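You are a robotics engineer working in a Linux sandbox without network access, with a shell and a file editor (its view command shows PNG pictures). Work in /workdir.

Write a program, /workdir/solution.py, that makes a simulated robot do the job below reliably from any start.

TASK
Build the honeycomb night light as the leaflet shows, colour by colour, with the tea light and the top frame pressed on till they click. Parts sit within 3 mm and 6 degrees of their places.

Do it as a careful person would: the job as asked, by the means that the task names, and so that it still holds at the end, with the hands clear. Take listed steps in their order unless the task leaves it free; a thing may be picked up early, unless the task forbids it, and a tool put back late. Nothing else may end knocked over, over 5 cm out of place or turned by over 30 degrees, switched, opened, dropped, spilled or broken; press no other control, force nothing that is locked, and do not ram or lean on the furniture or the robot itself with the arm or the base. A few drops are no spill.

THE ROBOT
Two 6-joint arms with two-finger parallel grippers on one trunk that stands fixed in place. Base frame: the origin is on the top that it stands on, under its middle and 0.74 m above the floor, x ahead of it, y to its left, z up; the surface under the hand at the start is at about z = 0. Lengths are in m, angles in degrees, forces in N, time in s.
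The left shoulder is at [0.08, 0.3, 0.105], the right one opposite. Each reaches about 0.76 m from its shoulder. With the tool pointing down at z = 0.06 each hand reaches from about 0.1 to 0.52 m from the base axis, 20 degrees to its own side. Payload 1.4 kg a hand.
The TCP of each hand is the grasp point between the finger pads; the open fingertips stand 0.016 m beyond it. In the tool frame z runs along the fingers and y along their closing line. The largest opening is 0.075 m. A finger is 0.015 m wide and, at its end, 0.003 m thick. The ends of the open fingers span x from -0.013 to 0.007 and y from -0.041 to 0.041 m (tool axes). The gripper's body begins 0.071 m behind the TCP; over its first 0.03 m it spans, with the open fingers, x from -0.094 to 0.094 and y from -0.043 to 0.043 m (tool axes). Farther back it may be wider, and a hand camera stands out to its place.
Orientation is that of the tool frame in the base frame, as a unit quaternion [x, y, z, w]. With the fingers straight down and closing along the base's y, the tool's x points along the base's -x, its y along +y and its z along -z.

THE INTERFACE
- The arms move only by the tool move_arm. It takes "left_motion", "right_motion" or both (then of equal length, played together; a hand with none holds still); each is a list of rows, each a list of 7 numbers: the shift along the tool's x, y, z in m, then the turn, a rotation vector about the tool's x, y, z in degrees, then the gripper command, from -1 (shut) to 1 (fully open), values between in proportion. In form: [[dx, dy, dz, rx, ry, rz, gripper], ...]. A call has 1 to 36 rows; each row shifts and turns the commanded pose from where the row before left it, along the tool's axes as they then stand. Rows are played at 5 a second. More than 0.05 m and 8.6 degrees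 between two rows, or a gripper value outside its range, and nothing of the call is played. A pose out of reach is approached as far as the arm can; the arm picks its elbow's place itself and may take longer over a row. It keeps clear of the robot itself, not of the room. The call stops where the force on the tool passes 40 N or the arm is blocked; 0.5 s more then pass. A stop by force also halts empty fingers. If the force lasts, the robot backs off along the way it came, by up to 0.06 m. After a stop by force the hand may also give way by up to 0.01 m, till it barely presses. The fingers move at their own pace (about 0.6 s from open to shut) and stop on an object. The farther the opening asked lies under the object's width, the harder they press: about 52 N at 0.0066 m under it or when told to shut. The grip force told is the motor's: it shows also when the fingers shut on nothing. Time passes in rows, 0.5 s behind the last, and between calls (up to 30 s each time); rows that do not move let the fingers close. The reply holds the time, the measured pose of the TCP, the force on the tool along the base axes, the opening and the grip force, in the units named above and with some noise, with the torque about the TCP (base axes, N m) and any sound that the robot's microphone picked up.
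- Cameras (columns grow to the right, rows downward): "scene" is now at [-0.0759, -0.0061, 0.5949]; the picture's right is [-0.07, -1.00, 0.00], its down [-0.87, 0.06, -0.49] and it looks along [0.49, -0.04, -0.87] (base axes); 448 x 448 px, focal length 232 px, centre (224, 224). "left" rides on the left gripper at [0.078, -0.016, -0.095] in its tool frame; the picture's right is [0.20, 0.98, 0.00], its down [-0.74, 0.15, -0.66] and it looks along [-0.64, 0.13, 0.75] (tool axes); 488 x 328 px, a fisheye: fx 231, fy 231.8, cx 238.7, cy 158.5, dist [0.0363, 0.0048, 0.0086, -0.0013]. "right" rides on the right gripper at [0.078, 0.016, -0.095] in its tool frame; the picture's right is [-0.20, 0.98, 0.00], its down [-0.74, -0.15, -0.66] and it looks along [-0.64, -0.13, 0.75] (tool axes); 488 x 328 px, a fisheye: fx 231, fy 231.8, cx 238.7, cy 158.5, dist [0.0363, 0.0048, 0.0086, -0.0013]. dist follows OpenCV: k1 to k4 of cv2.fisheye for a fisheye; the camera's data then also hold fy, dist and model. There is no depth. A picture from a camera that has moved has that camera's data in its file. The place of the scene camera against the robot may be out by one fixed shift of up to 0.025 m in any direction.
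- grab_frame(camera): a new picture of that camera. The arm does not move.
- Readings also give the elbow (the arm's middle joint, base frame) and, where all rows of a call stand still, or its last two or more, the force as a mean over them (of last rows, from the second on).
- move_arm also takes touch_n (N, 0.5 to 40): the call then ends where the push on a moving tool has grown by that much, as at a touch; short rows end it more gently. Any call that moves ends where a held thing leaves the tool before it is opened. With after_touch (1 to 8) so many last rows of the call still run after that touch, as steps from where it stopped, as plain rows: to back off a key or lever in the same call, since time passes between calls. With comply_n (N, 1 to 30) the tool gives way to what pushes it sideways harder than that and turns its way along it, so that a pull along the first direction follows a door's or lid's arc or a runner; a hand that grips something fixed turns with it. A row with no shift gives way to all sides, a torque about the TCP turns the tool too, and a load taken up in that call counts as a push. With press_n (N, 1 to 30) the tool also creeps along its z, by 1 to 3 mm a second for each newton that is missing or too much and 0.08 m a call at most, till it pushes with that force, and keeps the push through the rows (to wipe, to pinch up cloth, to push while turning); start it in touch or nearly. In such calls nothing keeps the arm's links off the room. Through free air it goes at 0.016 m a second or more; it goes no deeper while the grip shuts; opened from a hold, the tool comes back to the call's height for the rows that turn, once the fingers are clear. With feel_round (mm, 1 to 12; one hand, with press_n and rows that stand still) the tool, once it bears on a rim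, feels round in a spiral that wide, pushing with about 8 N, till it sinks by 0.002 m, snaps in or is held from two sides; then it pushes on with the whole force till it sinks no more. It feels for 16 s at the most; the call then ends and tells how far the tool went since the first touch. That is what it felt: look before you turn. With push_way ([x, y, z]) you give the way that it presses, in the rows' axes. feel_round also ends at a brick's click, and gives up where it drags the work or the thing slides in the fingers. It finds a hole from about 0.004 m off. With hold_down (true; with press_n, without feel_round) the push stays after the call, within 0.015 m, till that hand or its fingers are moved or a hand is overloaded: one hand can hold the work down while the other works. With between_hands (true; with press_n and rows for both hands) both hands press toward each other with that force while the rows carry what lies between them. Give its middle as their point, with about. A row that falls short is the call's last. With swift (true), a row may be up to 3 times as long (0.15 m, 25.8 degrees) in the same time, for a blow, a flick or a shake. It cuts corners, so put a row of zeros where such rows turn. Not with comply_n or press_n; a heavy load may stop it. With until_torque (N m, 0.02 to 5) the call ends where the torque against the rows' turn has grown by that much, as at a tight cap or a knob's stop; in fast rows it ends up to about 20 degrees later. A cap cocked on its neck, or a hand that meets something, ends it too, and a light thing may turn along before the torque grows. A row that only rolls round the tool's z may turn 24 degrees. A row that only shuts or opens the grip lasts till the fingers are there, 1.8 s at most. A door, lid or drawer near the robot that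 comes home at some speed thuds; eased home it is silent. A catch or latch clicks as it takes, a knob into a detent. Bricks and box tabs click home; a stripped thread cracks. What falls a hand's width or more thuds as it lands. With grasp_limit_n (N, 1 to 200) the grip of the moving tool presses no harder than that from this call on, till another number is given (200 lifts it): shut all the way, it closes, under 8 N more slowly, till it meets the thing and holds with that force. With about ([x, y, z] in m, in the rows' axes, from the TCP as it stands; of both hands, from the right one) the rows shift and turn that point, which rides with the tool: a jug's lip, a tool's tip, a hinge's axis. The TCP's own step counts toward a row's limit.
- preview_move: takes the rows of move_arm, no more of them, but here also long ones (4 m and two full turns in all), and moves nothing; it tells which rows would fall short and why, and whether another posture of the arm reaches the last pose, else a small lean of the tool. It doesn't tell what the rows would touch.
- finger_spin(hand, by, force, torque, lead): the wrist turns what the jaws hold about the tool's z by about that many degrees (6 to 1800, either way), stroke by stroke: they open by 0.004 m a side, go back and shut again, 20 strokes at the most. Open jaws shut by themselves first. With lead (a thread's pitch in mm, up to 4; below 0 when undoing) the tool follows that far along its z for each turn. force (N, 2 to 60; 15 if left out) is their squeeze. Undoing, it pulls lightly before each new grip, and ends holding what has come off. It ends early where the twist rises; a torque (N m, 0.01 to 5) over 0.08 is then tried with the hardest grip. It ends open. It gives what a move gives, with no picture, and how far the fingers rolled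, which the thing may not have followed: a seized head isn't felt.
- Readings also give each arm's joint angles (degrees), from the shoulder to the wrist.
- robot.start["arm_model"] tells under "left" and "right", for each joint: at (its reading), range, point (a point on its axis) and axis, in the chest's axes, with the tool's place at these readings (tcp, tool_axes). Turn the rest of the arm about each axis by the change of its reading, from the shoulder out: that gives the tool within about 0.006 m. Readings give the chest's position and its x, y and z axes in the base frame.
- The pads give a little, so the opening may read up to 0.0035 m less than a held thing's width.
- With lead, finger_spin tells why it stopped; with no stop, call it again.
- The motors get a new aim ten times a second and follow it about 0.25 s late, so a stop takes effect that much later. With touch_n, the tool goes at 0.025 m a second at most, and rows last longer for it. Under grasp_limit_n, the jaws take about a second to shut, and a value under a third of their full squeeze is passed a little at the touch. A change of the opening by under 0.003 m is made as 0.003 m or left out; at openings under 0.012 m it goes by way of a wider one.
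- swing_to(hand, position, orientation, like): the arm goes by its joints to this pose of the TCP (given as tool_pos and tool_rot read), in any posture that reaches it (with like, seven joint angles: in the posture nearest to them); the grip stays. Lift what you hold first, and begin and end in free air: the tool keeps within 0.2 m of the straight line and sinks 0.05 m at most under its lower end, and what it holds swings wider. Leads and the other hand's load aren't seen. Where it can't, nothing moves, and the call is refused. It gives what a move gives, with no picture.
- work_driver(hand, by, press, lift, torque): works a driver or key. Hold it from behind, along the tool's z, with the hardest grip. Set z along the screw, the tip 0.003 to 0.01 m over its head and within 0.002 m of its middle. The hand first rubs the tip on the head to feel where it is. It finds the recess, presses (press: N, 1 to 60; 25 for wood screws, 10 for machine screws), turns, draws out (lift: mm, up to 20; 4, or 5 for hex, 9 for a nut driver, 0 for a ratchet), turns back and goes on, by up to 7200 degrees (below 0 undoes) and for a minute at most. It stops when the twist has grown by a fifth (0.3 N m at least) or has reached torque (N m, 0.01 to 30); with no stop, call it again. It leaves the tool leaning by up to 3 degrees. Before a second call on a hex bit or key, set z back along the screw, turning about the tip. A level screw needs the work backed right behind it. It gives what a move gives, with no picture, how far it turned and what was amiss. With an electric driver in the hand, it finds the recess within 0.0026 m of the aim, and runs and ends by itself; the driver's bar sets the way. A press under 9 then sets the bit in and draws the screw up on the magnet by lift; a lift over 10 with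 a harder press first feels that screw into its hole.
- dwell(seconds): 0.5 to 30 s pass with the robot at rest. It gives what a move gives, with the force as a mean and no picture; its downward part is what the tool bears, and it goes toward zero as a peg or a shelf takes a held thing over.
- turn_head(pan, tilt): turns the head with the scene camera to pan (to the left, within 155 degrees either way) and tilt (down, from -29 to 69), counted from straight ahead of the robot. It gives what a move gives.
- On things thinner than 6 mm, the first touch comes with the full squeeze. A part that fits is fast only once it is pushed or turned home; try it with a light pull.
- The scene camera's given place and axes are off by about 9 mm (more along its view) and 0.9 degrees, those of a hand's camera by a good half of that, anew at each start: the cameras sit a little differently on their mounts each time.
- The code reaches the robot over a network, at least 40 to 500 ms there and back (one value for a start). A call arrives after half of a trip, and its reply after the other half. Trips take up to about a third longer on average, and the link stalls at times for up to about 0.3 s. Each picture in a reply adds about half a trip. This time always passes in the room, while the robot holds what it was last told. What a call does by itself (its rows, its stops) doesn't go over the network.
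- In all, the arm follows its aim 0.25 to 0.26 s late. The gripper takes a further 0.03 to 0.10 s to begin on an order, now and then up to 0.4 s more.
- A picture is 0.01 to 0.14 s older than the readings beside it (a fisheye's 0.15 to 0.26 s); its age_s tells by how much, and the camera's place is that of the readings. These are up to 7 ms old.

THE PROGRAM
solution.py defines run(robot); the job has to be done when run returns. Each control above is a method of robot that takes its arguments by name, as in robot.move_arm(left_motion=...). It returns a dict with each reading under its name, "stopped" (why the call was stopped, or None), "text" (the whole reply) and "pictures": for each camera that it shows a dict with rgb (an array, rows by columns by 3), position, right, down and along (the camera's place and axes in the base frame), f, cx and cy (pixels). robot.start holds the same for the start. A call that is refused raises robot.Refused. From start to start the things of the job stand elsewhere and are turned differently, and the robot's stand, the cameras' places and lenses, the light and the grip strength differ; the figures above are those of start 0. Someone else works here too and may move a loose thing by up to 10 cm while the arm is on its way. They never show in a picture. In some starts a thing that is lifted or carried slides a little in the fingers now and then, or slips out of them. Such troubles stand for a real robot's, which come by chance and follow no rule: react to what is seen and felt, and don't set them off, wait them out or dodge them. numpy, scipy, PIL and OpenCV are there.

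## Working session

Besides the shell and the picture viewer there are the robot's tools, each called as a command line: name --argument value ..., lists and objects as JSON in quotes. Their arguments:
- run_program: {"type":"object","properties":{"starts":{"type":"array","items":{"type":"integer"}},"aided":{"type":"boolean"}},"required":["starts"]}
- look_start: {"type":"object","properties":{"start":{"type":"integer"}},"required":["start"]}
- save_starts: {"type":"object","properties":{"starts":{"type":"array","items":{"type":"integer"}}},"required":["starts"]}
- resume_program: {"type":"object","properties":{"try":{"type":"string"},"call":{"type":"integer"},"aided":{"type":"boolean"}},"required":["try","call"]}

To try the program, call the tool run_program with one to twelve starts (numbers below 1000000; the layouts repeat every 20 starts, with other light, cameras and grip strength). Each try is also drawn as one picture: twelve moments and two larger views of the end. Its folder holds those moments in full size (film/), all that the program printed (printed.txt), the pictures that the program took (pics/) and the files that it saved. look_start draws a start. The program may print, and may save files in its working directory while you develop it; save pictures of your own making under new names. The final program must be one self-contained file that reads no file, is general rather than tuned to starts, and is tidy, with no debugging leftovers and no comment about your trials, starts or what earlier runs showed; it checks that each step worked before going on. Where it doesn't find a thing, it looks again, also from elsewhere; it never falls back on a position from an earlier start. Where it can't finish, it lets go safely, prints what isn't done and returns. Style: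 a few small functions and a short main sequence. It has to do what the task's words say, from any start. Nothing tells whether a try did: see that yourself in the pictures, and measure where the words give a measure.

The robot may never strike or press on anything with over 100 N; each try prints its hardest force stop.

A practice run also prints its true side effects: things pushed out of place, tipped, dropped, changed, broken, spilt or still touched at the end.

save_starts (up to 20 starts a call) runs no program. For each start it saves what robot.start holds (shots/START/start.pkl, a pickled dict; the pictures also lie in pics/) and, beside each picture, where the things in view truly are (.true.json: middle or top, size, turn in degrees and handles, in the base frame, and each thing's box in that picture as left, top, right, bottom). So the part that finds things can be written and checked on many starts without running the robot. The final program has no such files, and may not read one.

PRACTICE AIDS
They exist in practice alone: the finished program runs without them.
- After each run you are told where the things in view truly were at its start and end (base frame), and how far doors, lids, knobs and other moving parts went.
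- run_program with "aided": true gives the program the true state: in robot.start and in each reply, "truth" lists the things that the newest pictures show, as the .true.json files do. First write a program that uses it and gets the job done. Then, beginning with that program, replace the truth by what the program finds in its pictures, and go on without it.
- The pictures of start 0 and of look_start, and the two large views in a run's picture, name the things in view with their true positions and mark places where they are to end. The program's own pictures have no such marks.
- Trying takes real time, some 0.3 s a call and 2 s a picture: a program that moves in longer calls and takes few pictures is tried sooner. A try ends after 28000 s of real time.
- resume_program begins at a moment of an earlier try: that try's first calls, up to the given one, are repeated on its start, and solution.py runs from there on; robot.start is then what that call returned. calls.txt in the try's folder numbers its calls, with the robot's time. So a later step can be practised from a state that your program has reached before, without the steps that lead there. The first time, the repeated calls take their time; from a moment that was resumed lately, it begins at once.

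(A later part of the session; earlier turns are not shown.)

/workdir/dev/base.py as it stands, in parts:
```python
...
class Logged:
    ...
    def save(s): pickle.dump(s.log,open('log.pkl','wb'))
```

```bash
cd /workdir; cat src/d_job.py
```

```text
# ---------------------------------------------------------------- finding things

class Bench:
    """The two arms, and the plate with all that is built on it."""

    def __init__(self, robot):
        self.robot = robot
        self.arms = [Arm(robot, "left"), Arm(robot, "right")]
        self.from_base = pose(z=-BOARD_TOP)
        self.plate = self.home = None
        self.filled, self.gripped_at = [], []

    def scene(self):
        for arm in self.arms:
            arm.park()
        picture = self.robot.grab_frame(camera="scene")["pictures"]["scene"]
        return View(picture, self.from_base @ camera_pose(picture))

    def built(self, kind):
        return [Part(kind, self.plate.pose @ seat) for name, seat in self.filled if name == kind]

    @property
    def clicked(self):
        return any(arm.clicked for arm in self.arms)

    def fill(self, kind, seat):
        self.filled.append((kind, seat))
        self.plate.shape.add_shape(SHAPES[kind], seat)


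def find(view, kind, near, blockers, built=()):
    """The part of this kind that a hand's picture shows (of bars, the nearest), or None."""
    for raised in (0, 45):
        parts = [part for score, part in spot(view, kind, near, (170, 170), built, raised)
                 if part.pose[0, 3] < FAR_EDGE and (score > 0.7 or kind != "light")]
        for part in sorted(parts, key=lambda part: kind in LAYERS and apart(part.pose, near)):
            place, share = measure_level(view, part, blockers)
            if share < 0.85 and kind != "plate":
                fallen, better = measure_fallen(view, part, *blockers)
                place, share = max((place, share), (fallen, better - 0.1), key=lambda result: result[1])
            if share > 0.6 and place[0, 3] < FAR_EDGE:
                return Part(kind, place)
    return None


def rough_plate(bench):
    """Where the scene camera shows the plate; the head turns if it does not show it at once."""
    for pan in (0, 25, -25, 0):
        spots = spot(bench.scene(), "plate", pose(330), (250, 450))
        if spots and spots[0][0] > 0.45:
            return spots[0][1].pose
        bench.robot.turn_head(pan=pan, tilt=60)
    raise Trouble("the plate is not to be seen")


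def tour(arm):
    """Lets the arm learn its errors along the board. Gives the plate's pose as it sees it."""
    seen = None
    for turn in (0, 40, -35):
        arm.go(arm.outward(pose()) @ pose(rz=turn * arm.side) @ pose(-40, 0, 110, ry=-20), pace=38)
        view = arm.look()
        seen = view.sure and find(view, "plate", pose(), [arm.fingers]) or seen
    if not seen:
        raise Trouble(f"the {arm.name} camera does not show the plate")
    for x, y in ((30, 150), (10, 270)):
        arm.go(pose(x, y * arm.side, CLEAR_HEIGHT, ry=-10), pace=38)
        arm.look()
    D(arm.name, "errors", arm.errors)
    arm.park()
    return seen.pose


def survey(bench):
    """Ties the three cameras together by the plate, and does so again if it is moved meanwhile."""
    first = rough = rough_plate(bench)
    for arm in bench.arms:
        arm.find_fingertips()
        arm.board = arm.board @ first
    for _ in range(3):
        left, right = map(tour, bench.arms)
        before, rough = rough, rough_plate(bench)
        D("rough", twist(before), twist(rough))
        if apart(before, rough) < 7:
            break
    bench.arms[1].cell = pose(*GRID * np.round((right - left)[:2, 3] / GRID))
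    turn = heading(first) + np.mean([arm.errors[5] for arm in bench.arms])
    bench.from_base = pose(*left[:2, 3], rz=-turn) @ pose(*-rough[:2, 3], -BOARD_TOP)
    bench.plate, bench.home = Part("plate", left, plate_shape()), pose(*(bench.from_base @ first)[:2, 3])


def search(bench, kind, count, closely):
    """Rough places of loose parts: from the scene camera, or else from the hands' cameras."""
    plate, built = bench.plate, bench.built(kind)
    spots = spot(bench.scene(), kind, pose(FAR_EDGE - 200), (200, 480), [plate] if kind == "light" else built)
    D("scene", kind, [(round(float(score), 2), part.pose[:2, 3].round().tolist()) for score, part in spots])
    if spots and spots[0][0] > 0.55 and not closely:
        return [part for score, part in spots[:count] if score > 0.55]
    sweep = [pose(x, y) for y in (320, 180, 40, -40, -180, -320) for x in (-100, 40)]
    for place in [part.pose for _, part in spots[:2]] + [plate.pose] + sweep:
        arm, other = sorted(bench.arms, key=lambda arm: apart(arm.parking(), place))
        other.park()
        arm.go(arm.outward(at_height(place, CLEAR_HEIGHT + 10)), pace=38)
        part = find(arm.look(), kind, place, [arm.fingers, plate], built)
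        if part:
            arm.park()
            return [part]
    raise Trouble(f"no {kind} part is to be seen")


# ---------------------------------------------------------------- choosing a grip

def on_edge(part):
    return part.kind in LAYERS and part.pose[2, 1] > 0.75


def width(part):
    return 2 * LIGHT_RADIUS if part.kind == "light" else BAR_HEIGHT if on_edge(part) else 2 * BAR_RADIUS


def entry_height(kind):
    return RING_TOP if kind == "light" else DOWEL_TOP


def carrying_height(kind):
    """The frame is carried higher, as its far side sinks if it slides in the fingers."""
    return DOWEL_TOP + (45 if kind == "frame" else 15)


def grips(part):
    """Upright poses of the hand in the part's frame; the tips keep clear of the blocks it lies on."""
    if part.kind == "light":
        return [pose(z=10.5, rz=turn) for turn in range(0, 360, 30)]
    on_blocks = part.pose[2, 2] > 0.9995 and abs(part.pose[2, 3] - FOOT[part.kind]) < 0.7
    if part.kind == "frame":
        middles = [hexagon_side(k, -2 if on_blocks else 4) for k in (0, 2, 4)]
    else:
        middle = pose(0, -1, BAR_HEIGHT / 2, rx=-90) if on_edge(part) else pose(z=4)
        middles = [pose(x) @ middle for x in ([0] if on_blocks else [0, -12, 12])]
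    return [middle @ pose(rz=turn) for middle in middles for turn in (0, 180)]


def above_ground(part, grip):
    """The grip, drawn back along the fingers till their open tips clear the board or table."""
    tips = moved(part.pose @ grip, lattice([7, width(part) / 2 + 7, 0], [99, 99, 1]))
    ground = -BOARD_THICKNESS if part.pose[2, 3] < -BOARD_THICKNESS / 2 else 0
    return grip @ pose(z=max(0, ground + 3 - tips[:, 2].min()))


def body_is_clear(hand, plate):
    """Whether the wide body of the gripper stays above the loose parts and the dowels."""
    body = moved(hand, lattice([94, 43, 0], [20, 20, 1]) + [0, 0, 87])
    over_plate = norm(body[:, :2] - plate.pose[:2, 3], axis=1) < PLATE_RADIUS
    return (body[:, 2] > np.where(over_plate, DOWEL_TOP, 18)).all()


def plans(bench, arm, part, seat):
    """Ways for this arm to take the part and set it on the seat: cost, grip, turned seat."""
    plate, period = bench.plate, 30 if part.kind == "light" else part.shape.period
    for upright, turn in itertools.product(grips(part), range(0, 360, period)):
        turned = seat @ pose(rz=turn)
        goal = plate.pose @ turned
        stops = [pose(z=10) @ part.pose]
        if not on_edge(part):
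            stops += [goal, at_height(goal, entry_height(part.kind) + 5), bench.home @ turned]
        spin = max(abs(arm.joints(stop @ upright)[5]) for stop in stops[:2])
        if spin > 125 or part.kind == "light" and round(heading(turned @ upright)) % 60:
            continue
        for lean in sorted(range(-20, 38, 3), key=lambda lean: abs(lean - 7)):
            grip = above_ground(part, upright @ pose(ry=-lean))
            reachable = all(arm.leeway(arm.joints(stop @ grip)) > 1 for stop in stops)
            if reachable and body_is_clear(part.pose @ grip, plate):
                yield abs(lean - 7) + (spin / 40) ** 2, grip, turned
                break


def choose(bench, parts, seats):
    """Shares the parts out among the seats so that no hand leans much, and gives the first move."""
    costs = np.array([[[min((plan[0] for plan in plans(bench, arm, part, seat)), default=99)
                        for arm in bench.arms] for seat in seats] for part in parts])
    i, j = min(zip(*linear_sum_assignment(costs.min(2) ** 2)), key=lambda pair: costs[pair].min())
    D("costs", costs.min(2).round().tolist(), i, j)
    return bench.arms[costs[i, j].argmin()], parts[i], j


def crowding(view, part, grip, opening):
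    """Share of the closing fingertips' way where the picture shows something else."""
    busy = ((view.hsv[..., 2] > 1.6) | (view.hsv[..., 1] > 0.4)) * view.uncovered([part])
    sweep = (opening - width(part)) / 4 + 1
    patch = lattice([10, sweep, 4], [2, 1, 4]) + [0, width(part) / 2 + 2.5 + sweep, 3]
    points = moved(part.pose @ grip, np.vstack([patch, patch * [1, -1, 1]]))
    return sample(busy, view.project(points), cv2.INTER_NEAREST).mean()


def blocked(plate, hand, opening):
    """Share of the span of the open fingertips that the plate, with all on it, keeps them from."""
    hand = inv(plate.pose) @ hand
    span = lattice([8, opening / 2 + 4, 0], [2, 2, 1])
    return plate.shape.hides(moved(hand, [0, 0, 1000])[0], moved(hand, span)).mean()


def best_plan(bench, arm, part, seat, view=None):
    """The grip, the turned seat and the opening that cost least; a grip tried before costs more."""
    ways = []
    for (cost, grip, turned), room in itertools.product(plans(bench, arm, part, seat), (15, 8)):
        hand, opening = part.pose @ grip, width(part) + room
        if view:
            cost += 40 * crowding(view, part, grip, opening) + 500 * blocked(bench.plate, hand, opening)
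        if cost < 150:
            cost += (15 - room) / 3 + 10 * sum(apart(hand, other) < 5 for other in bench.gripped_at)
            ways.append((cost, grip, turned, opening))
    if not ways:
        raise Trouble(f"the {arm.name} arm cannot take the {part.kind} part to its place")
    return min(ways, key=lambda way: way[0])[1:]


# ---------------------------------------------------------------- handling

def track(view, part, blockers, spread, reach):
    """Measures a part anew; it counts as tilted or slid only if the picture clearly shows that."""
    place, share = view.fit(part, blockers, spread, reach)
    kept = share
    for wider in (None, (9, 2, 6, 0, 15, 3)):
        trial = Part(part.kind, place)
        trial.pose, _ = view.fit(trial, blockers, LOOSE, wider)
        loose, better = view.fit(trial, blockers, LOOSE)
        D("    track %.2f %.2f" % (kept, better), twist(inv(place) @ loose))
        if better > share + 0.07:
            place, share = loose, better
        if share > 0.7:
            break
    if share < 0.45:
        raise Trouble(f"the {part.kind} part is not where it should be")
    part.pose = place


def pick(bench, arm, hint, seat):
    """Grips a part and gives its seat, turned to suit that grip."""
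    plate = bench.plate
    grip, _, arm.opening = best_plan(bench, arm, hint, seat)
    above = at_height(hint.pose @ grip, 65 if apart(hint.pose, plate.pose) > 110 else CLEAR_HEIGHT)
    arm.go(at_height(above, CLEAR_HEIGHT), above, pace=38)
    view = arm.look()
    part = find(view, hint.kind, hint.pose, [arm.fingers, plate], bench.built(hint.kind))
    if not part or apart(part.pose, hint.pose) > 45:
        raise Trouble(f"the {hint.kind} part is not where it was seen")
    arm.grip, turned, arm.opening = best_plan(bench, arm, part, seat, view)
    D("plan", arm.name, "lean %.0f" % -np.degrees(np.arcsin(-arm.grip[2, 0])), arm.opening, "heading %.0f %.0f" % (heading(part.pose @ arm.grip), heading(turned @ arm.grip)))
    hand = part.pose @ arm.grip
    bench.gripped_at.append(hand)
    arm.go(at_height(hand @ pose(z=22), above[2, 3]), hand @ pose(z=22), pace=15)
    close_on(arm, part, plate)
    lift(arm)
    if on_edge(part):
        lay_flat(arm, plate)
        raise Trouble(f"the {part.kind} bar stood on its edge")
    return turned


def close_on(arm, part, plate):
    """Brings the open fingers down round the part, shuts them and measures the grip."""
    lever = 0 if part.kind == "light" else 20
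    track(arm.look(), part, [arm.fingers, plate], RESTING, (3, 3, 0, 0, 0, 0))
    arm.hover(part.pose, 2)
    track(arm.look(), part, [arm.fingers, plate], RESTING, (3, 3, 0, 0, 0, 0))
    arm.steer(part.pose, lever, 1.2)
    if arm.offset(part.pose, lever) > 3.5:
        raise Trouble(f"the fingers do not line up with the {part.kind} part")
    arm.dip((part.pose @ arm.grip)[2, 3])
    arm.open_to(0)
    if abs(arm.gap + 1 - width(part)) > 3:
        raise Trouble(f"the grip missed the {part.kind} part")
    track(arm.look(), part, [arm.fingers, plate], [5, 5, 0.1, 1, 0.1, 5], (4, 4, 0, 0, 0, 3))
    D("  closed gap %.1f" % arm.gap, twist(inv(arm.grip) @ inv(part.pose) @ arm.hand))
    arm.held, arm.grip, arm.source = part, inv(part.pose) @ arm.hand, part.pose


def lift(arm):
    """Lifts the gripped part a little, and sets it down again if the board comes along."""
    start, joints = arm.hand, arm.q
    arm.go(pose(z=14) @ start, pace=8)
    arm.look()
    D("  lifted", (arm.hand - start)[:3, 3])
    if (arm.hand - start)[2, 3] < 4:
        arm.play([joints, joints + FRICTION * SHOULDER, joints])
        kind, arm.held = arm.held.kind, None
        raise Trouble(f"the fingers caught more than the {kind} part")


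def lay_flat(arm, plate):
    """Leans a bar that is held by its faces over, away from the plate, and lets it settle."""
    away = np.sign((inv(arm.hand) @ plate.pose)[1, 3])
    hands = [pose(z=-9) @ arm.hand @ pose(rx=50 * side) for side in (away, -away)]
    arm.go(max(hands, key=lambda hand: min(0, arm.leeway(arm.joints(hand)))), pace=5)
    let_go(arm)


def follow_plate(view, plate, blockers):
    """Measures the loose plate anew, searching ever wider if it has been moved."""
    for shift, turn in ((3, 2), (24, 8), (105, 30)):
        place, share = view.fit(plate, blockers, RESTING, (shift, shift, 0, 0, 0, turn))
        D("    plate %.2f" % share, twist(place)[[0, 1, 5]])
        if share > 0.45:
            plate.pose = place
            return
    raise Trouble("the plate is not where it was")


def watch(arm, plate):
    """Measures the held part and the plate anew."""
    part = arm.held
    if arm.gap < width(part) - 5:
        raise Trouble(f"the {part.kind} part slipped out")
    view = arm.look()
    part.pose = arm.hand @ inv(arm.grip)
    track(view, part, [arm.fingers, plate], GRIPPED, None)
    arm.grip = inv(part.pose) @ arm.hand
    follow_plate(view, plate, [arm.fingers, part])


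def carry(arm, plate, seat):
    over = at_height(plate.pose @ seat, carrying_height(arm.held.kind)) @ arm.grip
    way = (arm.hand - plate.pose)[:2, 3]
    edge = pose(*-unit(way) * max(0, norm(way) - 100 - arm.held.shape.radius)) @ arm.hand
    arm.go(pose(z=18) @ arm.hand, at_height(edge, over[2, 3]), over)
    watch(arm, plate)
    D("  over", twist(inv(plate.pose @ seat) @ arm.held.pose))


def line_up(arm, plate, entry, lever):
    """Steers the held part till a new picture shows it right over the entry. Tells if it is."""
    arm.hover(pose(z=-2) @ plate.pose @ entry, 7)
    for tolerance in (0.7, 0.7, 0.7, 0.9, 1.2):
        watch(arm, plate)
        offset = arm.offset(plate.pose @ entry, lever)
        D("  hover %.1f" % offset, twist(inv(plate.pose @ entry) @ arm.held.pose))
        if not tolerance < offset < 10:
            break
        arm.steer(plate.pose @ entry, lever, 0.5)
    return offset <= tolerance


def thread(arm, plate, seat):
    """Starts the held part on its dowels, or into the ring."""
    part, entry = arm.held, at_height(seat, entry_height(arm.held.kind))
    lever, depth = {"light": (0, 0), "frame": (DOWEL_CIRCLE, 3)}.get(part.kind, (DOWEL_CIRCLE / 2, 3))
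    for _ in range(4):
        if line_up(arm, plate, entry, lever):
            arm.dip(arm.hand[2, 3] - part.pose[2, 3] + entry[2, 3] - depth - 3)
            watch(arm, plate)
            D("  dipped", twist(inv(plate.pose @ entry) @ part.pose))
            if part.pose[2, 3] < entry[2, 3] - depth and apart(part.pose, plate.pose @ entry) < 3:
                return
        arm.go(pose(z=10) @ arm.hand)
    raise Trouble(f"the {part.kind} part does not go on")


def let_go(arm):
    arm.held = None
    arm.open_to(arm.gap + 10)
    arm.go(at_height(arm.hand, CLEAR_HEIGHT), pace=12)


def put(bench, arm, seat):
    """Sets the held part on its seat, and draws the loose plate back to its place by the dowels."""
    plate, kind = bench.plate, arm.held.kind
    carry(arm, plate, seat)
    thread(arm, plate, seat)
    if kind != "light":
        hand = pose(z=4 if kind == "frame" else 2.5) @ seat @ arm.grip
        arm.go(pose(*np.clip((bench.home - plate.pose)[:2, 3], -2, 2)) @ plate.pose @ hand, pace=5)
        if apart(plate.pose, bench.home) > 15:
            arm.go(bench.home @ hand, pace=5)
            plate.pose = bench.home
    let_go(arm)


def height_over(bench, arm, kind, seat):
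    """How far above its seat the hand's camera shows the part; None if it is not there."""
    plate = bench.plate
    view = arm.look()
    part = Part(kind, plate.pose @ seat)
    follow_plate(view, plate, [arm.fingers, part])
    results = []
    for height in np.arange(0, entry_height(kind) - seat[2, 3], 3):
        part.pose = plate.pose @ seat @ pose(z=height)
        results.append(view.fit(part, [arm.fingers, plate], [0.1, 0.1, 3, 1, 1, 0.3]))
    seen, best = max(results, key=lambda result: result[1])
    D("  seated %.2f" % best, twist(inv(plate.pose @ seat) @ seen), twist(inv(bench.home) @ plate.pose)[[0, 1, 5]])
    there = best > 0.5 and view.tint(Part(kind, seen), [arm.fingers, plate]) > 0.08
    return seen[2, 3] - seat[2, 3] if there else None


def poise(arm, touch, opening):
    """Brings the fingertips right over the spot that they are to press."""
    arm.opening, arm.grip = opening, pose()
    for _ in range(3):
        arm.go(touch @ pose(z=CLEAR_HEIGHT - touch[2, 3]), pace=38)
        arm.hover(touch, 10)
        arm.look()
        leaning = arm.hand_at(arm.nearest_joints(touch))
        arm.steer(leaning, 0, 1.2)
        if arm.offset(leaning, 0) < 2.5:
            return
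    raise Trouble(f"the {arm.name} fingers do not line up for pressing")


def press(bench, touches, opening, most):
    """Sets the fingertips on a part and pushes harder and harder, till it clicks or they slide."""
    for arm, touch in touches:
        poise(arm, touch, opening)
    for arm, touch in touches:
        arm.dip(touch[2, 3])
    starts, clicked = [(arm, arm.q) for arm, _ in touches], bench.clicked
    for force, (arm, start) in itertools.product(range(4, most + 1, 4), starts):
        arm.push(start, force)
        if bench.clicked and not clicked or norm((arm.hand - arm.hand_at(start))[:3, 3]) > 10:
            break
    D("   press", bench.clicked, force, arm.reply[arm.name + "_force"], (arm.hand - arm.hand_at(start))[:3, 3], [a.hand_at(s)[2, 3] - t[2, 3] for (a, s), (_, t) in zip(starts, touches)])
    for arm, _ in touches:
        arm.push(arm.q, 0)
    for arm, touch in touches:
        arm.go(touch @ pose(z=CLEAR_HEIGHT - touch[2, 3]), pace=8)


def press_home(bench, arm, kind, seat, height):
    """One hand presses beside the flame or across a bar; the frame needs both, on opposite links."""
    if kind == "frame":
        top = seat[2, 3] + height + BAR_HEIGHT
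        left = bench.plate.pose @ hexagon_side(2, top) @ pose(rz=180) @ pose(rx=-18)
        right = bench.plate.pose @ hexagon_side(5, top - BAR_HEIGHT / 2) @ pose(rx=18)
        arm.park()
        press(bench, list(zip(bench.arms, (left, right))), 3, 32)
    elif kind == "light":
        press(bench, [(arm, arm.outward(bench.plate.pose @ seat @ pose(z=height + LIGHT_HEIGHT)))], 21, 32)
    else:
        touches = [bench.plate.pose @ seat @ pose(z=BAR_HEIGHT, rz=turn) for turn in (90, -90)]
        press(bench, [(arm, min(touches, key=lambda touch: abs(arm.joints(touch)[5])))], 3, 8)


def make_fast(bench, kind, arm, seat):
    """Tells whether the part lies on its seat; presses it there if it has to click or hangs."""
    if apart(arm.hand, bench.plate.pose) > 70:
        arm.go(arm.outward(at_height(bench.plate.pose @ seat, CLEAR_HEIGHT)), pace=38)
    for _ in range(3):
        height = height_over(bench, arm, kind, seat)
        if height is None or height < 2.5 and (kind in LAYERS or bench.clicked):
            return height is not None
        press_home(bench, arm, kind, seat, height)
    raise Trouble(f"the {kind} part does not go home")


def put_back(arm, plate):
    """Sets a held part down where it was taken, unless it is already started on the plate."""
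    place = arm.hand @ inv(arm.grip)
    if apart(place, plate.pose) > DOWEL_CIRCLE or place[2, 3] > entry_height(arm.held.kind) - 3:
        source, height = pose(z=1) @ arm.source @ arm.grip, carrying_height(arm.held.kind) + 10
        arm.go(at_height(arm.hand, height), at_height(source, height), pose(z=25) @ source, pace=15)
        arm.look()
        arm.go(source, pace=5)


def back_off(bench):
    """Leaves both hands empty and clear of the board."""
    for arm in bench.arms:
        if arm.held and arm.gap > 5:
            put_back(arm, bench.plate)
        if arm.held or arm.hand[2, 3] < CLEAR_HEIGHT - 10:
            let_go(arm)
    for arm in bench.arms:
        arm.park()


def install(bench, kind, seats):
    """Fills one of the seats with a part of this kind, trying again after a trouble."""
    tried = trouble = None
    for arm in bench.arms:
        arm.clicked = False
    for attempt in range(10):
        try:
            if trouble:
                back_off(bench)
            if not (tried and make_fast(bench, kind, *tried)):
                arm, hint, choice = choose(bench, search(bench, kind, len(seats), attempt % 3 == 2), seats)
                tried, index = (arm, pick(bench, arm, hint, seats[choice])), choice
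                put(bench, *tried)
                if not make_fast(bench, kind, *tried):
                    raise Trouble(f"the {kind} part is not on its place")
            bench.fill(kind, seats.pop(index))
            return
        except Trouble as error:
            trouble = error
            D("TROUBLE", trouble)
    raise trouble


def steps():
    yield "light", [pose(z=PLATE_TOP)]
    for layer, colour in enumerate(LAYERS):
        yield colour, [hexagon_side(k, PLATE_TOP + layer * BAR_HEIGHT) for k in range(layer % 2, 6, 2)]
    yield "frame", [pose(z=PLATE_TOP + len(LAYERS) * BAR_HEIGHT)]


def run(robot):
    bench, todo = Bench(robot), list(steps())
    try:
        survey(bench)
        for kind, seats in todo:
            while seats:
                install(bench, kind, seats)
    except (Trouble, robot.Refused) as trouble:
        print(f"Stopped: {trouble}. Not done:", ", ".join(f"{len(seats)} {kind}" for kind, seats in todo if seats))
    with suppress(Trouble, robot.Refused):
        back_off(bench)
```

```bash
cd /workdir; cat > dev/sheet.py <<'E'
import sys,glob,os
from PIL import Image,ImageDraw
run,calls=sys.argv[1],sys.argv[2].split(',')
zoom=float(sys.argv[3]); box=eval(sys.argv[4]); cols=int(sys.argv[5])
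ims=[]
for c in calls:
    f=glob.glob(f'runs/{run}/pics/{int(c):03d}_*.png')[0]
    im=Image.open(f).convert('RGB')
    if box: im=im.crop(box)
    im=im.resize((int(im.width*zoom),int(im.height*zoom)),Image.LANCZOS)
    ImageDraw.Draw(im).text((3,3),os.path.basename(f),fill=(255,255,0))
    ims.append(im)
w=max(i.width for i in ims);h=max(i.height for i in ims)
S=Image.new('RGB',(w*cols,h*((len(ims)+cols-1)//cols)))
for k,i in enumerate(ims): S.paste(i,(k%cols*w,k//cols*h))
S.save('v/a.png')
E
python3 dev/sheet.py 024_start113 381,383,385,388,390,398,435,437,439,446,448,457 0.9 None 3; sed -n 379,402p runs/024_start113/calls.txt | tr '\n' ';'
```

```text
379 605.7 s move_arm;380 606.7 s move_arm;381 607.2 s grab_frame;382 609.7 s move_arm;383 610.1 s grab_frame;384 612.2 s move_arm;385 613.3 s move_arm;386 615.5 s move_arm;387 616.0 s grab_frame;388 623.1 s move_arm;389 624.0 s swing_to;390 624.1 s grab_frame;391 629.0 s move_arm;392 629.4 s grab_frame;393 634.9 s move_arm;394 635.4 s grab_frame;395 637.4 s move_arm;396 637.8 s grab_frame;397 639.1 s move_arm;398 640.1 s move_arm;399 642.4 s move_arm;400 644.4 s move_arm;401 646.5 s move_arm;402 647.5 s move_arm;
```

View /workdir/v/a.png

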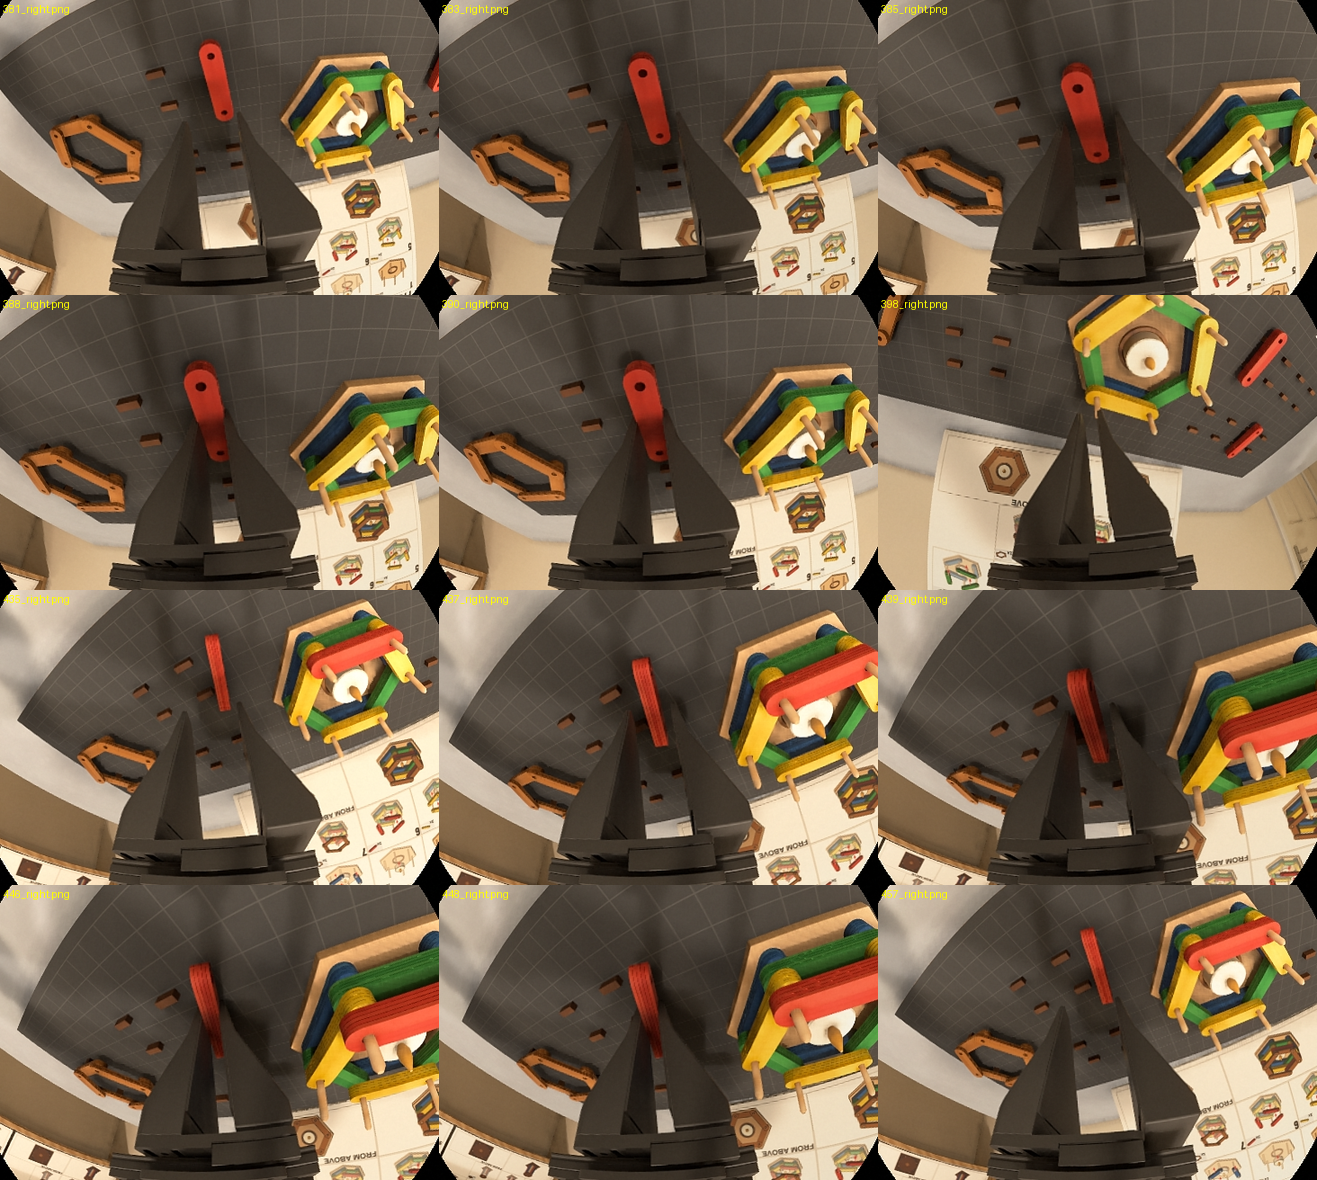

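```bash
cd /workdir; python3 dev/sheet.py 024_start113 457,472,474,517,528,530,538,542,562,572,574,583,593,595,603,621,623,635,648,650,659,670,672,680,690,692,700,704 0.85 "(110,20,380,260)" 6;  ls runs/024_start113/pics | grep png | tail -22 | tr '\n' ' '
```

```text
708_right.png 716_right.png 718_right.png 720_right.png 722_right.png 726_right.png 728_right.png 732_right.png 736_scene.png 738_right.png 740_right.png 742_right.png 747_right.png 749_right.png 751_right.png 753_right.png 759_right.png 762_right.png 766_right.png 771_left.png 776_right.png 794_right.png 
```

View /workdir/v/a.png

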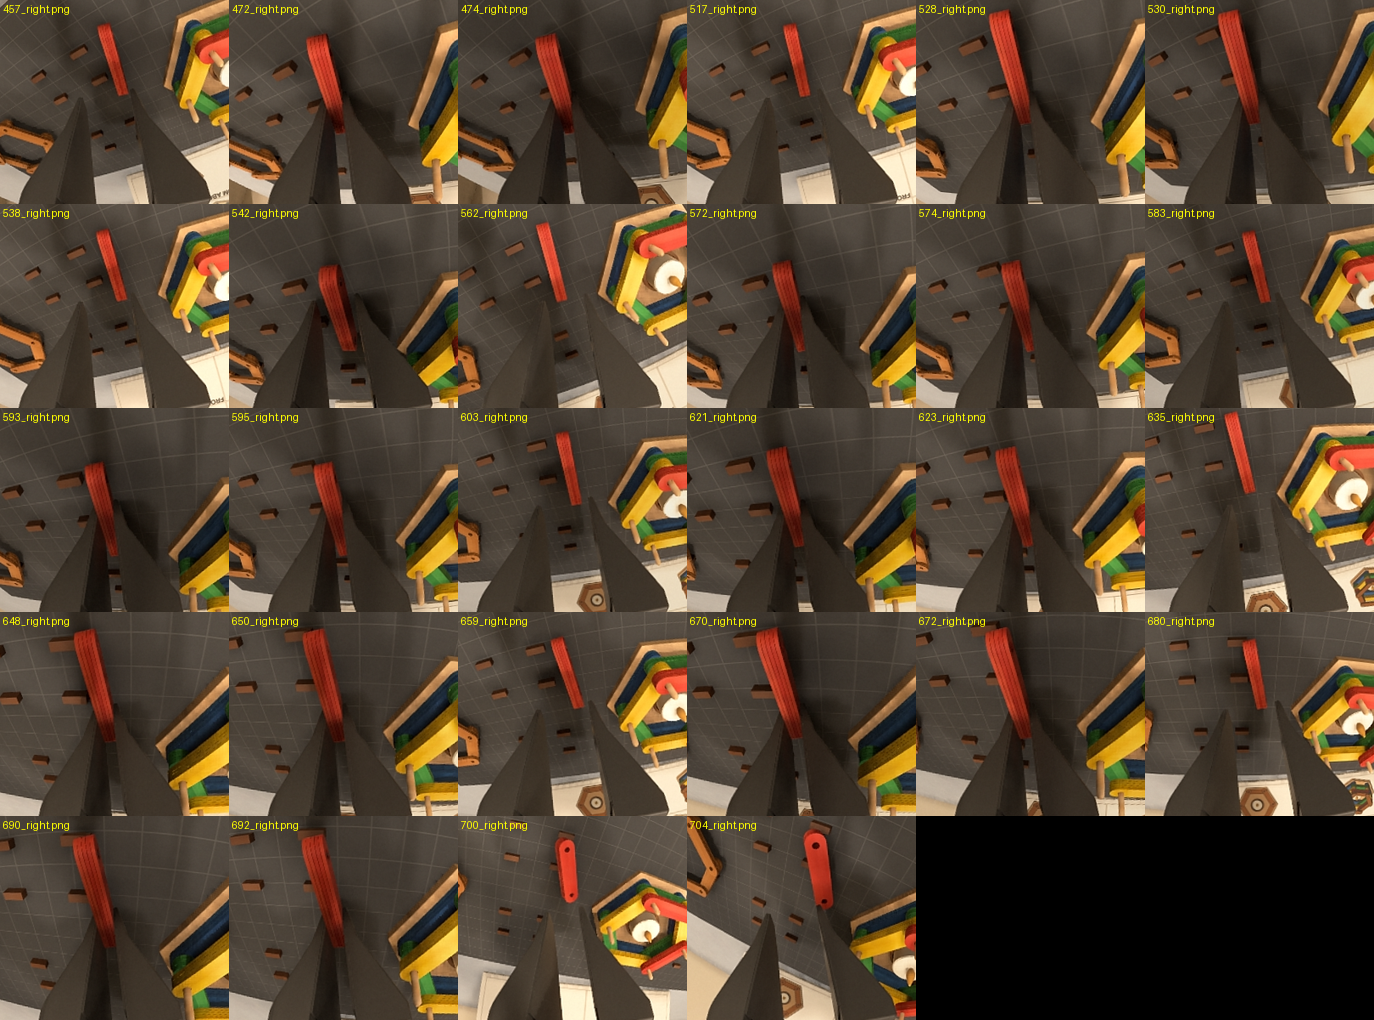

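```bash
cd /workdir; cat src/c_arm.py
```

```text
# ---------------------------------------------------------------- arms

TCP = pose(z=16, ry=180)
# Joint limits; the elbow stays bent, as a stretched arm cannot be steered finely.
LOWEST = np.array([-147, -87, 35, -87, 3, -117])
HIGHEST = np.array([172, 117, 174, 87, 177, 117])
MARGIN = np.array([3, 3, 9, 6, 3, 3])
FRICTION = np.array([0.48, 1.27, 1.0, 0.95, 0.78, 0.85])
SAG = np.array([0, 0.1, 0.35, 0, 0, 0])
STIFFNESS = np.array([80, 80, 80, 20, 20, 20])
SHOULDER = np.eye(6)[1]
# How far off may be: the board's pose, the six joint readings, the camera's pose on the hand.
DOUBT = np.array([20, 20, 1.5, 0.1, 0.1, 5] + [3] * 6 + [2, 2, 2, 0.8, 0.8, 0.8])


def forward(side, q):
    return (pose(60, 300 * side, 105, rz=-side * q[0]) @ pose(20, ry=q[1]) @ pose(z=264, ry=q[2] - 90)
            @ pose(245, 0, 60, ry=q[3] - 90) @ pose(z=-74, rx=side * (q[4] - 90))
            @ pose(rz=side * q[5]) @ pose(-44, 0, -182.3))


def inverse(side, hand):
    wrist = (hand @ [44, 0, 182.3, 1])[:3] - [60, 300 * side, 105]
    swing = np.degrees(np.arctan2(wrist[1], wrist[0]))
    turn = Rotation.from_matrix((pose(rz=-swing) @ hand)[:3, :3])
    pitch, roll, spin = turn.as_euler("YXZ", degrees=True)
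    out = np.hypot(*wrist[:2]) - 20 + 74 * np.sin(np.radians(pitch))
    up = wrist[2] + 74 * np.cos(np.radians(pitch))
    upper, fore = 264, np.hypot(245, 60)
    bend = np.arccos(np.clip((out ** 2 + up ** 2 - upper ** 2 - fore ** 2) / (2 * upper * fore), -1, 1))
    shoulder = np.degrees(np.arctan2(out, up) - np.arctan2(fore * np.sin(bend), upper + fore * np.cos(bend)))
    elbow = np.degrees(bend + np.arctan2(60, 245))
    return np.array([-side * swing, shoulder, elbow, pitch + 180 - shoulder - elbow, 90 + side * roll, side * spin])


def reach(q, point=(0, 0, 0)):
    """How far a point of the hand is from the arm's upright axis."""
    return norm(moved(forward(1, q), point)[0, :2] - [60, 300])


def load(q):
    """How much the shoulder bends (degrees) and its friction grows (share) with the reach."""
    return SHOULDER * (reach(q) / 330 - 1)


def friction(q):
    return FRICTION * (1 + load(q))


def camera_pose(picture):
    axes = Rotation.from_matrix(np.array([picture[k] for k in ("right", "down", "along")]).T)
    return pose(*1000 * np.array(picture["position"]), *axes.as_rotvec(degrees=True))


class Arm:
    """One arm, with what its camera has taught about the errors of its readings."""

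    def __init__(self, robot, name):
        self.robot, self.name, self.side = robot, name, 1 if name == "left" else -1
        self.board, self.cell = pose(z=BOARD_TOP), pose()
        self.errors, self.knowledge, self.slack = np.zeros(18), np.diag(DOUBT ** -2), np.zeros(6)
        self.kick = 1.3 * FRICTION
        self.opening, self.clicked = 75.0, False
        self.held, self.grip, self.source = None, pose(), pose()
        self.read(robot.start)
        self.command = forward(self.side, self.q)
        self.mount = inv(self.command) @ camera_pose(robot.start["pictures"][name])

    def read(self, reply):
        q = np.delete(reply[self.name + "_joint angles"], 2)
        tcp = 1000 * np.array(reply[self.name + "_tool_pos"])
        self.q = q + newton_step(lambda dq: np.r_[(forward(self.side, q + dq) @ TCP)[:3, 3] - tcp, 2 * dq], 6)
        self.gap = 1000 * reply[self.name + "_finger_gap"]
        self.clicked |= any(sound in str(reply.get("heard")) for sound in ("snap", "click"))
        self.reply = reply

    def hand_at(self, q, change=0):
        board, offsets, mount = np.split(self.errors + change, 3)
        true = q + offsets + self.slack + load(q)
        return inv(self.board @ pose(*board) @ self.cell) @ forward(self.side, true) @ pose(*mount)

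    def joints(self, hand):
        board, offsets, mount = np.split(self.errors, 3)
        q = inverse(self.side, self.board @ pose(*board) @ self.cell @ hand @ inv(pose(*mount))) - offsets - self.slack
        return q - load(q)

    @property
    def hand(self):
        return self.hand_at(self.q)

    @property
    def fingers(self):
        return Part("fingers", self.hand, finger_shape(self.gap))

    def outward(self, place):
        """The upright pose at a place that faces away from the shoulder."""
        x, y = place[:2, 3] - (inv(self.board) @ [60, 300 * self.side, 0, 1])[:2]
        return pose(*place[:3, 3], rz=np.degrees(np.arctan2(y, x)))

    @property
    def limits(self):
        """The readings between which each joint keeps off its ends, as read and in truth."""
        offsets = np.split(self.errors, 3)[1]
        return LOWEST + MARGIN - offsets.clip(max=0), HIGHEST - MARGIN - offsets.clip(min=0)

    def leeway(self, q):
        """Degrees left before a joint is at its limit or the camera meets the arm's foot."""
        lowest, highest = self.limits
        return min((q - lowest).min(), (highest - q).min(), reach(q, (-78, 0, 111)) - 97)

    def nearest_joints(self, hand):
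        """Joints for the pose, with the fingers leaning out or in as far as the reach needs."""
        pivot = self.outward(hand)
        for lean in sorted(range(-40, 60), key=abs):
            q = self.joints(pivot @ pose(ry=-lean) @ inv(pivot) @ hand)
            q[5] = np.clip(q, *self.limits)[5]
            if self.leeway(q) >= 0:
                return q
        raise Trouble(f"the {self.name} arm cannot reach that far")

    def play(self, path):
        """Commands one set of joint angles a row, with more rows where a step is too long."""
        rows, last = [], inverse(self.side, self.command) + SAG
        for start, end in zip([last, *path], path):
            step = twist(inv(forward(self.side, start)) @ forward(self.side, end))
            for q in np.linspace(start, end, int(max(norm(step[:3]) / 44, norm(step[3:]) / 7.5)) + 2)[1:]:
                aim = forward(self.side, np.clip(q, LOWEST, HIGHEST) - SAG)
                row = twist(inv(self.command @ TCP) @ aim @ TCP) / [1000, 1000, 1000, 1, 1, 1]
                rows.append([*row.tolist(), float(self.opening / 37.5 - 1)])
                self.command = aim
        for first in range(0, len(rows), 36):
            self.read(self.robot.move_arm(**{self.name + "_motion": rows[first:first + 36]}))
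            if self.reply["stopped"] or "out of reach" in self.reply["text"]:
                self.command = forward(self.side, self.q)
                raise Trouble(f"the {self.name} arm stopped: {self.reply['stopped'] or 'out of reach'}")

    def go(self, *hands, pace=25):
        """Moves in straight lines, each joint's command leading by what its friction holds back."""
        path = [self.q]
        for hand in hands:
            start, end = path[-1], self.nearest_joints(hand)
            a, b = self.hand_at(start), self.hand_at(end)
            turn = max(norm(twist(inv(a) @ b)[3:]), abs(end - start).max())
            for t in np.linspace(0, 1, int(max(norm(b[:3, 3] - a[:3, 3]) / pace, turn / 5)) + 2)[1:]:
                between = self.hand_at(start + t * (end - start))
                between[:3, 3] = a[:3, 3] + t * (b[:3, 3] - a[:3, 3])
                path.append(self.nearest_joints(between))
        path[-1:] = (path[-2] + 2 * path[-1]) / 3, path[-1], path[-1]
        lead, rows = np.zeros(6), []
        for before, q in zip(path, path[1:]):
            lead = np.clip(lead + 5 * (q - before), -friction(q), friction(q))
            rows.append(q + lead)
        self.play(rows + path[-1:])

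    def nudge(self, upper_arm, wrist):
        """Shifts the stuck wrist joints by a fraction of a degree with one short pulse."""
        before, change = np.r_[upper_arm, self.q[3:]], np.r_[0, 0, 0, np.clip(wrist, -1, 1)]
        self.play([before + np.sign(change) * self.kick + 1.8 * change, before + change])
        short = np.sign(change) * (change - (self.q - before))
        self.kick = np.clip(self.kick + 0.8 * np.clip(short, -0.3, 0.3), 0.7 * FRICTION, 2.2 * FRICTION)

    def dipped(self, q, height):
        """The joints after the shoulder alone has taken the hand to that height."""
        return q + SHOULDER * newton_step(lambda turn: self.hand_at(q + SHOULDER * turn)[2:3, 3] - height, 1)

    def dip(self, height):
        """Lowers the hand by the shoulder alone; the other joints stay stuck where they are."""
        for extra in (0.1, 0.4, 0.9):
            if self.hand[2, 3] < height + 1.5:
                break
            start, turn = self.q, (self.dipped(self.q, height) - self.q)[1]
            leads = friction(start)[1] + np.linspace(-0.2, turn + extra, int(3 * turn) + 2)
            self.play([start + SHOULDER * lead for lead in (*leads, leads[-1], turn)])

    def hover(self, goal, height):
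        """Goes to where a dip from this height brings the gripped part to the goal."""
        hand = goal @ self.grip
        self.go(self.hand_at(self.dipped(self.nearest_joints(hand), hand[2, 3] + height)), pace=10)

    def miss(self, goal, lever, wrist=(0, 0, 0)):
        """How far off the goal a dip would bring the gripped part: along, across, and at the lever."""
        landing = self.hand_at(self.dipped(self.q + np.r_[0, 0, 0, wrist], (goal @ self.grip)[2, 3]))
        return twist(inv(goal) @ landing @ inv(self.grip))[[0, 1, 5]] * [1, 1, np.radians(lever)]

    def offset(self, goal, lever):
        along, across, turn = abs(self.miss(goal, lever))
        return np.hypot(along, across + turn)

    def steer(self, goal, lever, tolerance):
        """Nudges the wrist till a dip would bring the part to the goal."""
        upper_arm = self.q[:3]
        for _ in range(9):
            if not tolerance < self.offset(goal, lever) < 10:
                break
            change = newton_step(lambda wrist: np.r_[self.miss(goal, lever, wrist), 0.1 * wrist], 3)
            effect = abs(change) * [4.5, 3.2, 1.3]
            self.nudge(upper_arm, change * (effect >= min(effect.max(), 0.6 * tolerance)))
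        D("    steer", _, self.miss(goal, lever))

    def push(self, start, force):
        """Winds the soft joints up from a pose in touch, so that the hand pushes straight down."""
        levers = np.array([(self.hand_at(start) - self.hand_at(start + probe))[2, 3] for probe in np.eye(6)])
        self.play([start + np.degrees(force * np.degrees(levers / 1000) / STIFFNESS)])

    def open_to(self, opening):
        self.opening = min(opening, 75)
        self.play([self.q] * 2)

    def parking(self, turn=0):
        return inv(self.board) @ pose(340, 520 * self.side, 150, rz=self.side * (40 + turn)) @ pose(ry=-25)

    def park(self):
        """Rises and leaves the board. A swing to the same pose then pins down the commanded pose."""
        if apart(self.hand, self.parking()) < 50:
            return
        self.go(at_height(self.hand, max(self.hand[2, 3], CLEAR_HEIGHT + 10)), self.parking(), pace=38)
        tcp = self.command @ TCP
        with suppress(self.robot.Refused):
            self.read(self.robot.swing_to(hand=self.name, position=(tcp[:3, 3] / 1000).tolist(),
                                          orientation=Rotation.from_matrix(tcp[:3, :3]).as_quat().tolist(),
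                                          like=self.reply[self.name + "_joint angles"]))

    def picture(self):
        time.sleep(0.3)
        return self.robot.grab_frame(camera=self.name)["pictures"][self.name]

    def look(self):
        """Takes a picture and corrects the hand's pose by the grid in it."""
        view = View(self.picture(), self.hand @ self.mount)
        view.sure = locate_camera(view, [self.fingers], first=not self.errors.any())
        if view.sure:
            self.learn(view.camera @ inv(self.mount))
        return view

    def learn(self, hand):
        """Updates the lasting errors by least squares; the rest is put down to slack in the joints."""
        self.slack = np.zeros(6)
        scatter = [1, 1, 1, 0.25, 0.25, 0.25]
        miss, slopes = linearise(lambda change: twist(inv(self.hand_at(self.q, change)) @ hand) / scatter, 18)
        self.knowledge = self.knowledge + slopes.T @ slopes
        self.errors = self.errors - np.linalg.solve(self.knowledge, slopes.T @ miss)
        self.slack = self.joints(hand) - self.q

    def find_fingertips(self):
        """Corrects the camera's place on the hand by where it sees the fingertips."""
        for turn in (0, -20, 20, 40):
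            self.go(self.parking(turn), pace=38)
            view = View(self.picture(), self.mount)
            seen = fingertips(view, self.gap)
            if seen is not None:
                tips = np.array([[-5, side * (self.gap / 2 + 1), 1] for side in (1, -1)])
                result = least_squares(lambda x: (view.project(tips - x) - seen).ravel(), np.zeros(3))
                D("tips", self.name, result.x, norm(result.fun))
                if norm(result.fun) < 4 and norm(result.x) < 25:
                    self.mount = pose(*result.x) @ self.mount
                    return
        raise Trouble(f"the {self.name} camera does not show its fingertips")
```

```bash
cd /workdir; cat mk.sh; ls dev; cat dev/hooks.py 2>/dev/null | head -120; sed -n 1,60p src/a_geometry.py
```

```text
#!/bin/bash
# mk.sh [final]
cd /workdir; cat src/[a-z]_*.py > dev/sol.py
if [ "$1" = final ]; then grep -vE '^\s*D\(' dev/sol.py > solution.py; else cat dev/sol.py dev/devtail.py > solution.py; fi
python3 -m py_compile solution.py
__pycache__
an1.py
base.py
cal.py
cal1.pkl
cal1.py
cal2.py
cal3.py
cal4.py
cmds.py
col.py
devtail.py
ed.py
exp1.py
exp2.py
exp_resume.py
final_v5.py
hooks.py
logs.py
moves.py
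reach.py
rp.py
sheet.py
show.py
slip_off.json
sol.py
stats.py
t1.py
t10.py
t11.py
t12.py
t13.py
t14.py
t15.py
t16.py
t17.py
t18.py
t19.py
t2.py
t20.py
t21.py
t22.py
t23.py
t24.py
t3.py
t4.py
t5.py
t6.py
t7.py
t8.py
t9.py
undef.py
vis0.py
"""Development wrapper: logging, overlays, experiments."""
import numpy as np, cv2, pickle, os, time, traceback, sys
from base import Logged
np.set_printoptions(precision=2,suppress=True,linewidth=170,floatmode='fixed',sign=' ')
class NS:
    def __init__(s,g): s.__dict__=g
def wrap(g):
    S=NS(g);inner=g.get('run')
    def run(robot):
        R=Logged(robot);views=[];dbg=open('dbg.txt','w')
        def D(*a):
            print('#%d'%(len(R.log)-1),*a,file=dbg,flush=True)
        g['D']=D
        def after(r):
            if 'clock' not in r: return
            x=[l for l in r['text'].split('\n') if not l.startswith(('left_','right_','clock','chest','head pan','left joints allow','right joints allow','stops so far'))]
            if x or r['stopped']: D('TEXT',r['clock'],x)
        R.after=after
        vinit=S.View.__init__;vsnap=S.View.snap
        def init(v,p,c):
            vinit(v,p,c);v.rec=dict(call=len(R.log)-1,sets=[]);views.append(v.rec)
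        def snap(v,place,points,tangents,*a,**k):
            out=vsnap(v,place,points,tangents,*a,**k)
            v.rec['sets'].append((v.project(S.moved(out[0],points)).astype(np.float32),out[1],k.get('lines',False)))
            return out
        S.View.__init__=init;S.View.snap=snap
        vfit=S.View.fit
        def fit(v,part,blockers,*a,**k):
            before=part.pose.copy();out=vfit(v,part,blockers,*a,**k)
            v.rec.setdefault('fits',[]).append(dict(kind=part.kind,before=before,out=out,camera=v.camera.copy(),a=a,k=k,blockers=[(b.kind,b.pose.copy()) for b in blockers if b is not part]))
            return out
        S.View.fit=fit
        look=S.Arm.look
        def lk(a,*x,**k):
            before=a.hand;v=look(a,*x,**k);v.rec.update(camera=v.camera.copy(),hand=a.hand,q=a.q,errors=a.errors,slack=a.slack,cell=a.cell,knowledge=a.knowledge,gap=a.gap,arm=a.name,sure=v.sure,board=a.board,mount=a.mount,before=before)
            d=a.hand[:3,3]-before[:3,3]
            if not v.sure or np.abs(d).max()>3.5: D('look',a.name,v.sure,'jump',d)
            return v
        S.Arm.look=lk
        if os.path.exists('/workdir/dev/slip.json'):
            import json
            cfg=json.load(open('/workdir/dev/slip.json'));rng=np.random.default_rng(int.from_bytes(os.urandom(4),'little'));carry=S.carry;play=S.Arm.play;st=dict(at=None,n=0)
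            def cr(arm,plate,seat):
                p,lo,hi=cfg.get('bar' if arm.held.kind in S.LAYERS else arm.held.kind,(0,0,0))
                st['at']=rng.uniform(lo,hi) if rng.random()<p and st['n']<cfg['most'] else None
                return carry(arm,plate,seat)
            def pl(a,path):
                if st['at'] is None: return play(a,path)
                k=max(1,min(len(path)-2,int(st['at']*len(path))));st['at']=None;st['n']+=1
                play(a,path[:k]);D('SLIP',a.held.kind,S.twist(a.hand@np.linalg.inv(a.grip)))
                a.opening=a.gap+6;play(a,path[k:k+1]);a.opening=0;play(a,path[k+1:k+2]*2)
                raise S.Trouble('simulated slip')
            S.carry=cr;S.Arm.play=pl
        t=time.time()
        try:
            if os.path.exists('/workdir/dev/exp.py'):
                import exp;exp.run(S,R,D)
            else: inner(R)
        except BaseException:
            traceback.print_exc(file=dbg);print("CRASH")
        finally:
            R.grab_frame(camera='scene')
            D('end real %.0fs cpu %.0fs'%(time.time()-t,time.process_time()))
            R.save();pickle.dump(views,open('views.pkl','wb'))
    return run

def restore(S,R,run,call):
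    """Arms and plate as they were in an earlier run."""
    L=pickle.load(open(f'/workdir/runs/{run}/log.pkl','rb'));V=[v for v in pickle.load(open(f'/workdir/runs/{run}/views.pkl','rb')) if v['call']<=call]
    now=R.start;R.start=L[0][2];arms=[S.Arm(R,n) for n in ('left','right')];R.start=now
    for a in arms:
        C=a.command@S.TCP
        for n,k,r in L[1:call+1]:
            for row in k.get(a.name+'_motion',[]): C=C@S.pose(*np.array(row[:6])*[1000,1000,1000,1,1,1]);a.opening=37.5*(row[6]+1)
        a.command=C@np.linalg.inv(S.TCP);a.read(now);mine=[v for v in V if v.get('arm')==a.name];v=mine[-1]
        [setattr(a,k,v[k]) for k in ('board','mount','errors','slack','cell','knowledge')]
    pl=[f for v in V for f in v.get('fits',[]) if f['kind']=='plate'][-1]['out'][0]
    return arms,S.Part('plate',pl,S.plate_shape())
"""Builds the honeycomb night light: tea light, blue, green, yellow and red bars, top frame.

Lengths are in mm, angles in degrees. Poses are 4 x 4 matrices in the frame of the craft
board (z = 0 on its top), whose printed grid tells a hand camera where it truly is.
"""
import itertools
import time
from contextlib import suppress

import cv2
import numpy as np
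from numpy.linalg import inv, norm
from scipy.ndimage import gaussian_filter1d
from scipy.optimize import least_squares, linear_sum_assignment
from scipy.spatial import ConvexHull
from scipy.spatial.transform import Rotation

BOARD_TOP, BOARD_THICKNESS, FAR_EDGE = 19.0, 10.0, 160.0
GRID = 20.0
PLATE_RADIUS, PLATE_TOP = 71.6, 8.0
RING_TOP = 12.0
DOWEL_CIRCLE, DOWEL_RADIUS, DOWEL_TOP = 55.0, 2.5, 63.0
BAR_HALF, BAR_RADIUS, BAR_HEIGHT = 29.5, 8.0, 10.0
LIGHT_RADIUS, LIGHT_HEIGHT, FLAME_MIDDLE, FLAME_TOP = 18.5, 19.0, 27.0, 38.0
CLEAR_HEIGHT = 90.0
LAYERS = ("blue", "green", "yellow", "red")
# How high the parts are laid out: the bars and the frame lie on small blocks.
FOOT = dict.fromkeys(LAYERS, 7.0) | {"frame": 8.0, "plate": 0.0, "light": 0.0}


class Trouble(Exception):
    """A step did not work; it may be tried again."""


# ---------------------------------------------------------------- poses

def poses(twists):
    twists = np.array(twists, float).reshape(-1, 6)
    out = np.tile(np.eye(4), (len(twists), 1, 1))
    out[:, :3, :3] = Rotation.from_rotvec(twists[:, 3:], degrees=True).as_matrix()
    out[:, :3, 3] = twists[:, :3]
    return out


def pose(x=0, y=0, z=0, rx=0, ry=0, rz=0):
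    return poses([x, y, z, rx, ry, rz])[0]


def twist(m):
    return np.r_[m[:3, 3], Rotation.from_matrix(m[:3, :3]).as_rotvec(degrees=True)]


def moved(m, points):
    return np.asarray(points) @ np.swapaxes(m[..., :3, :3], -1, -2) + m[..., None, :3, 3]


def heading(m):
    return np.degrees(np.arctan2(-m[0, 1], m[1, 1]))
```

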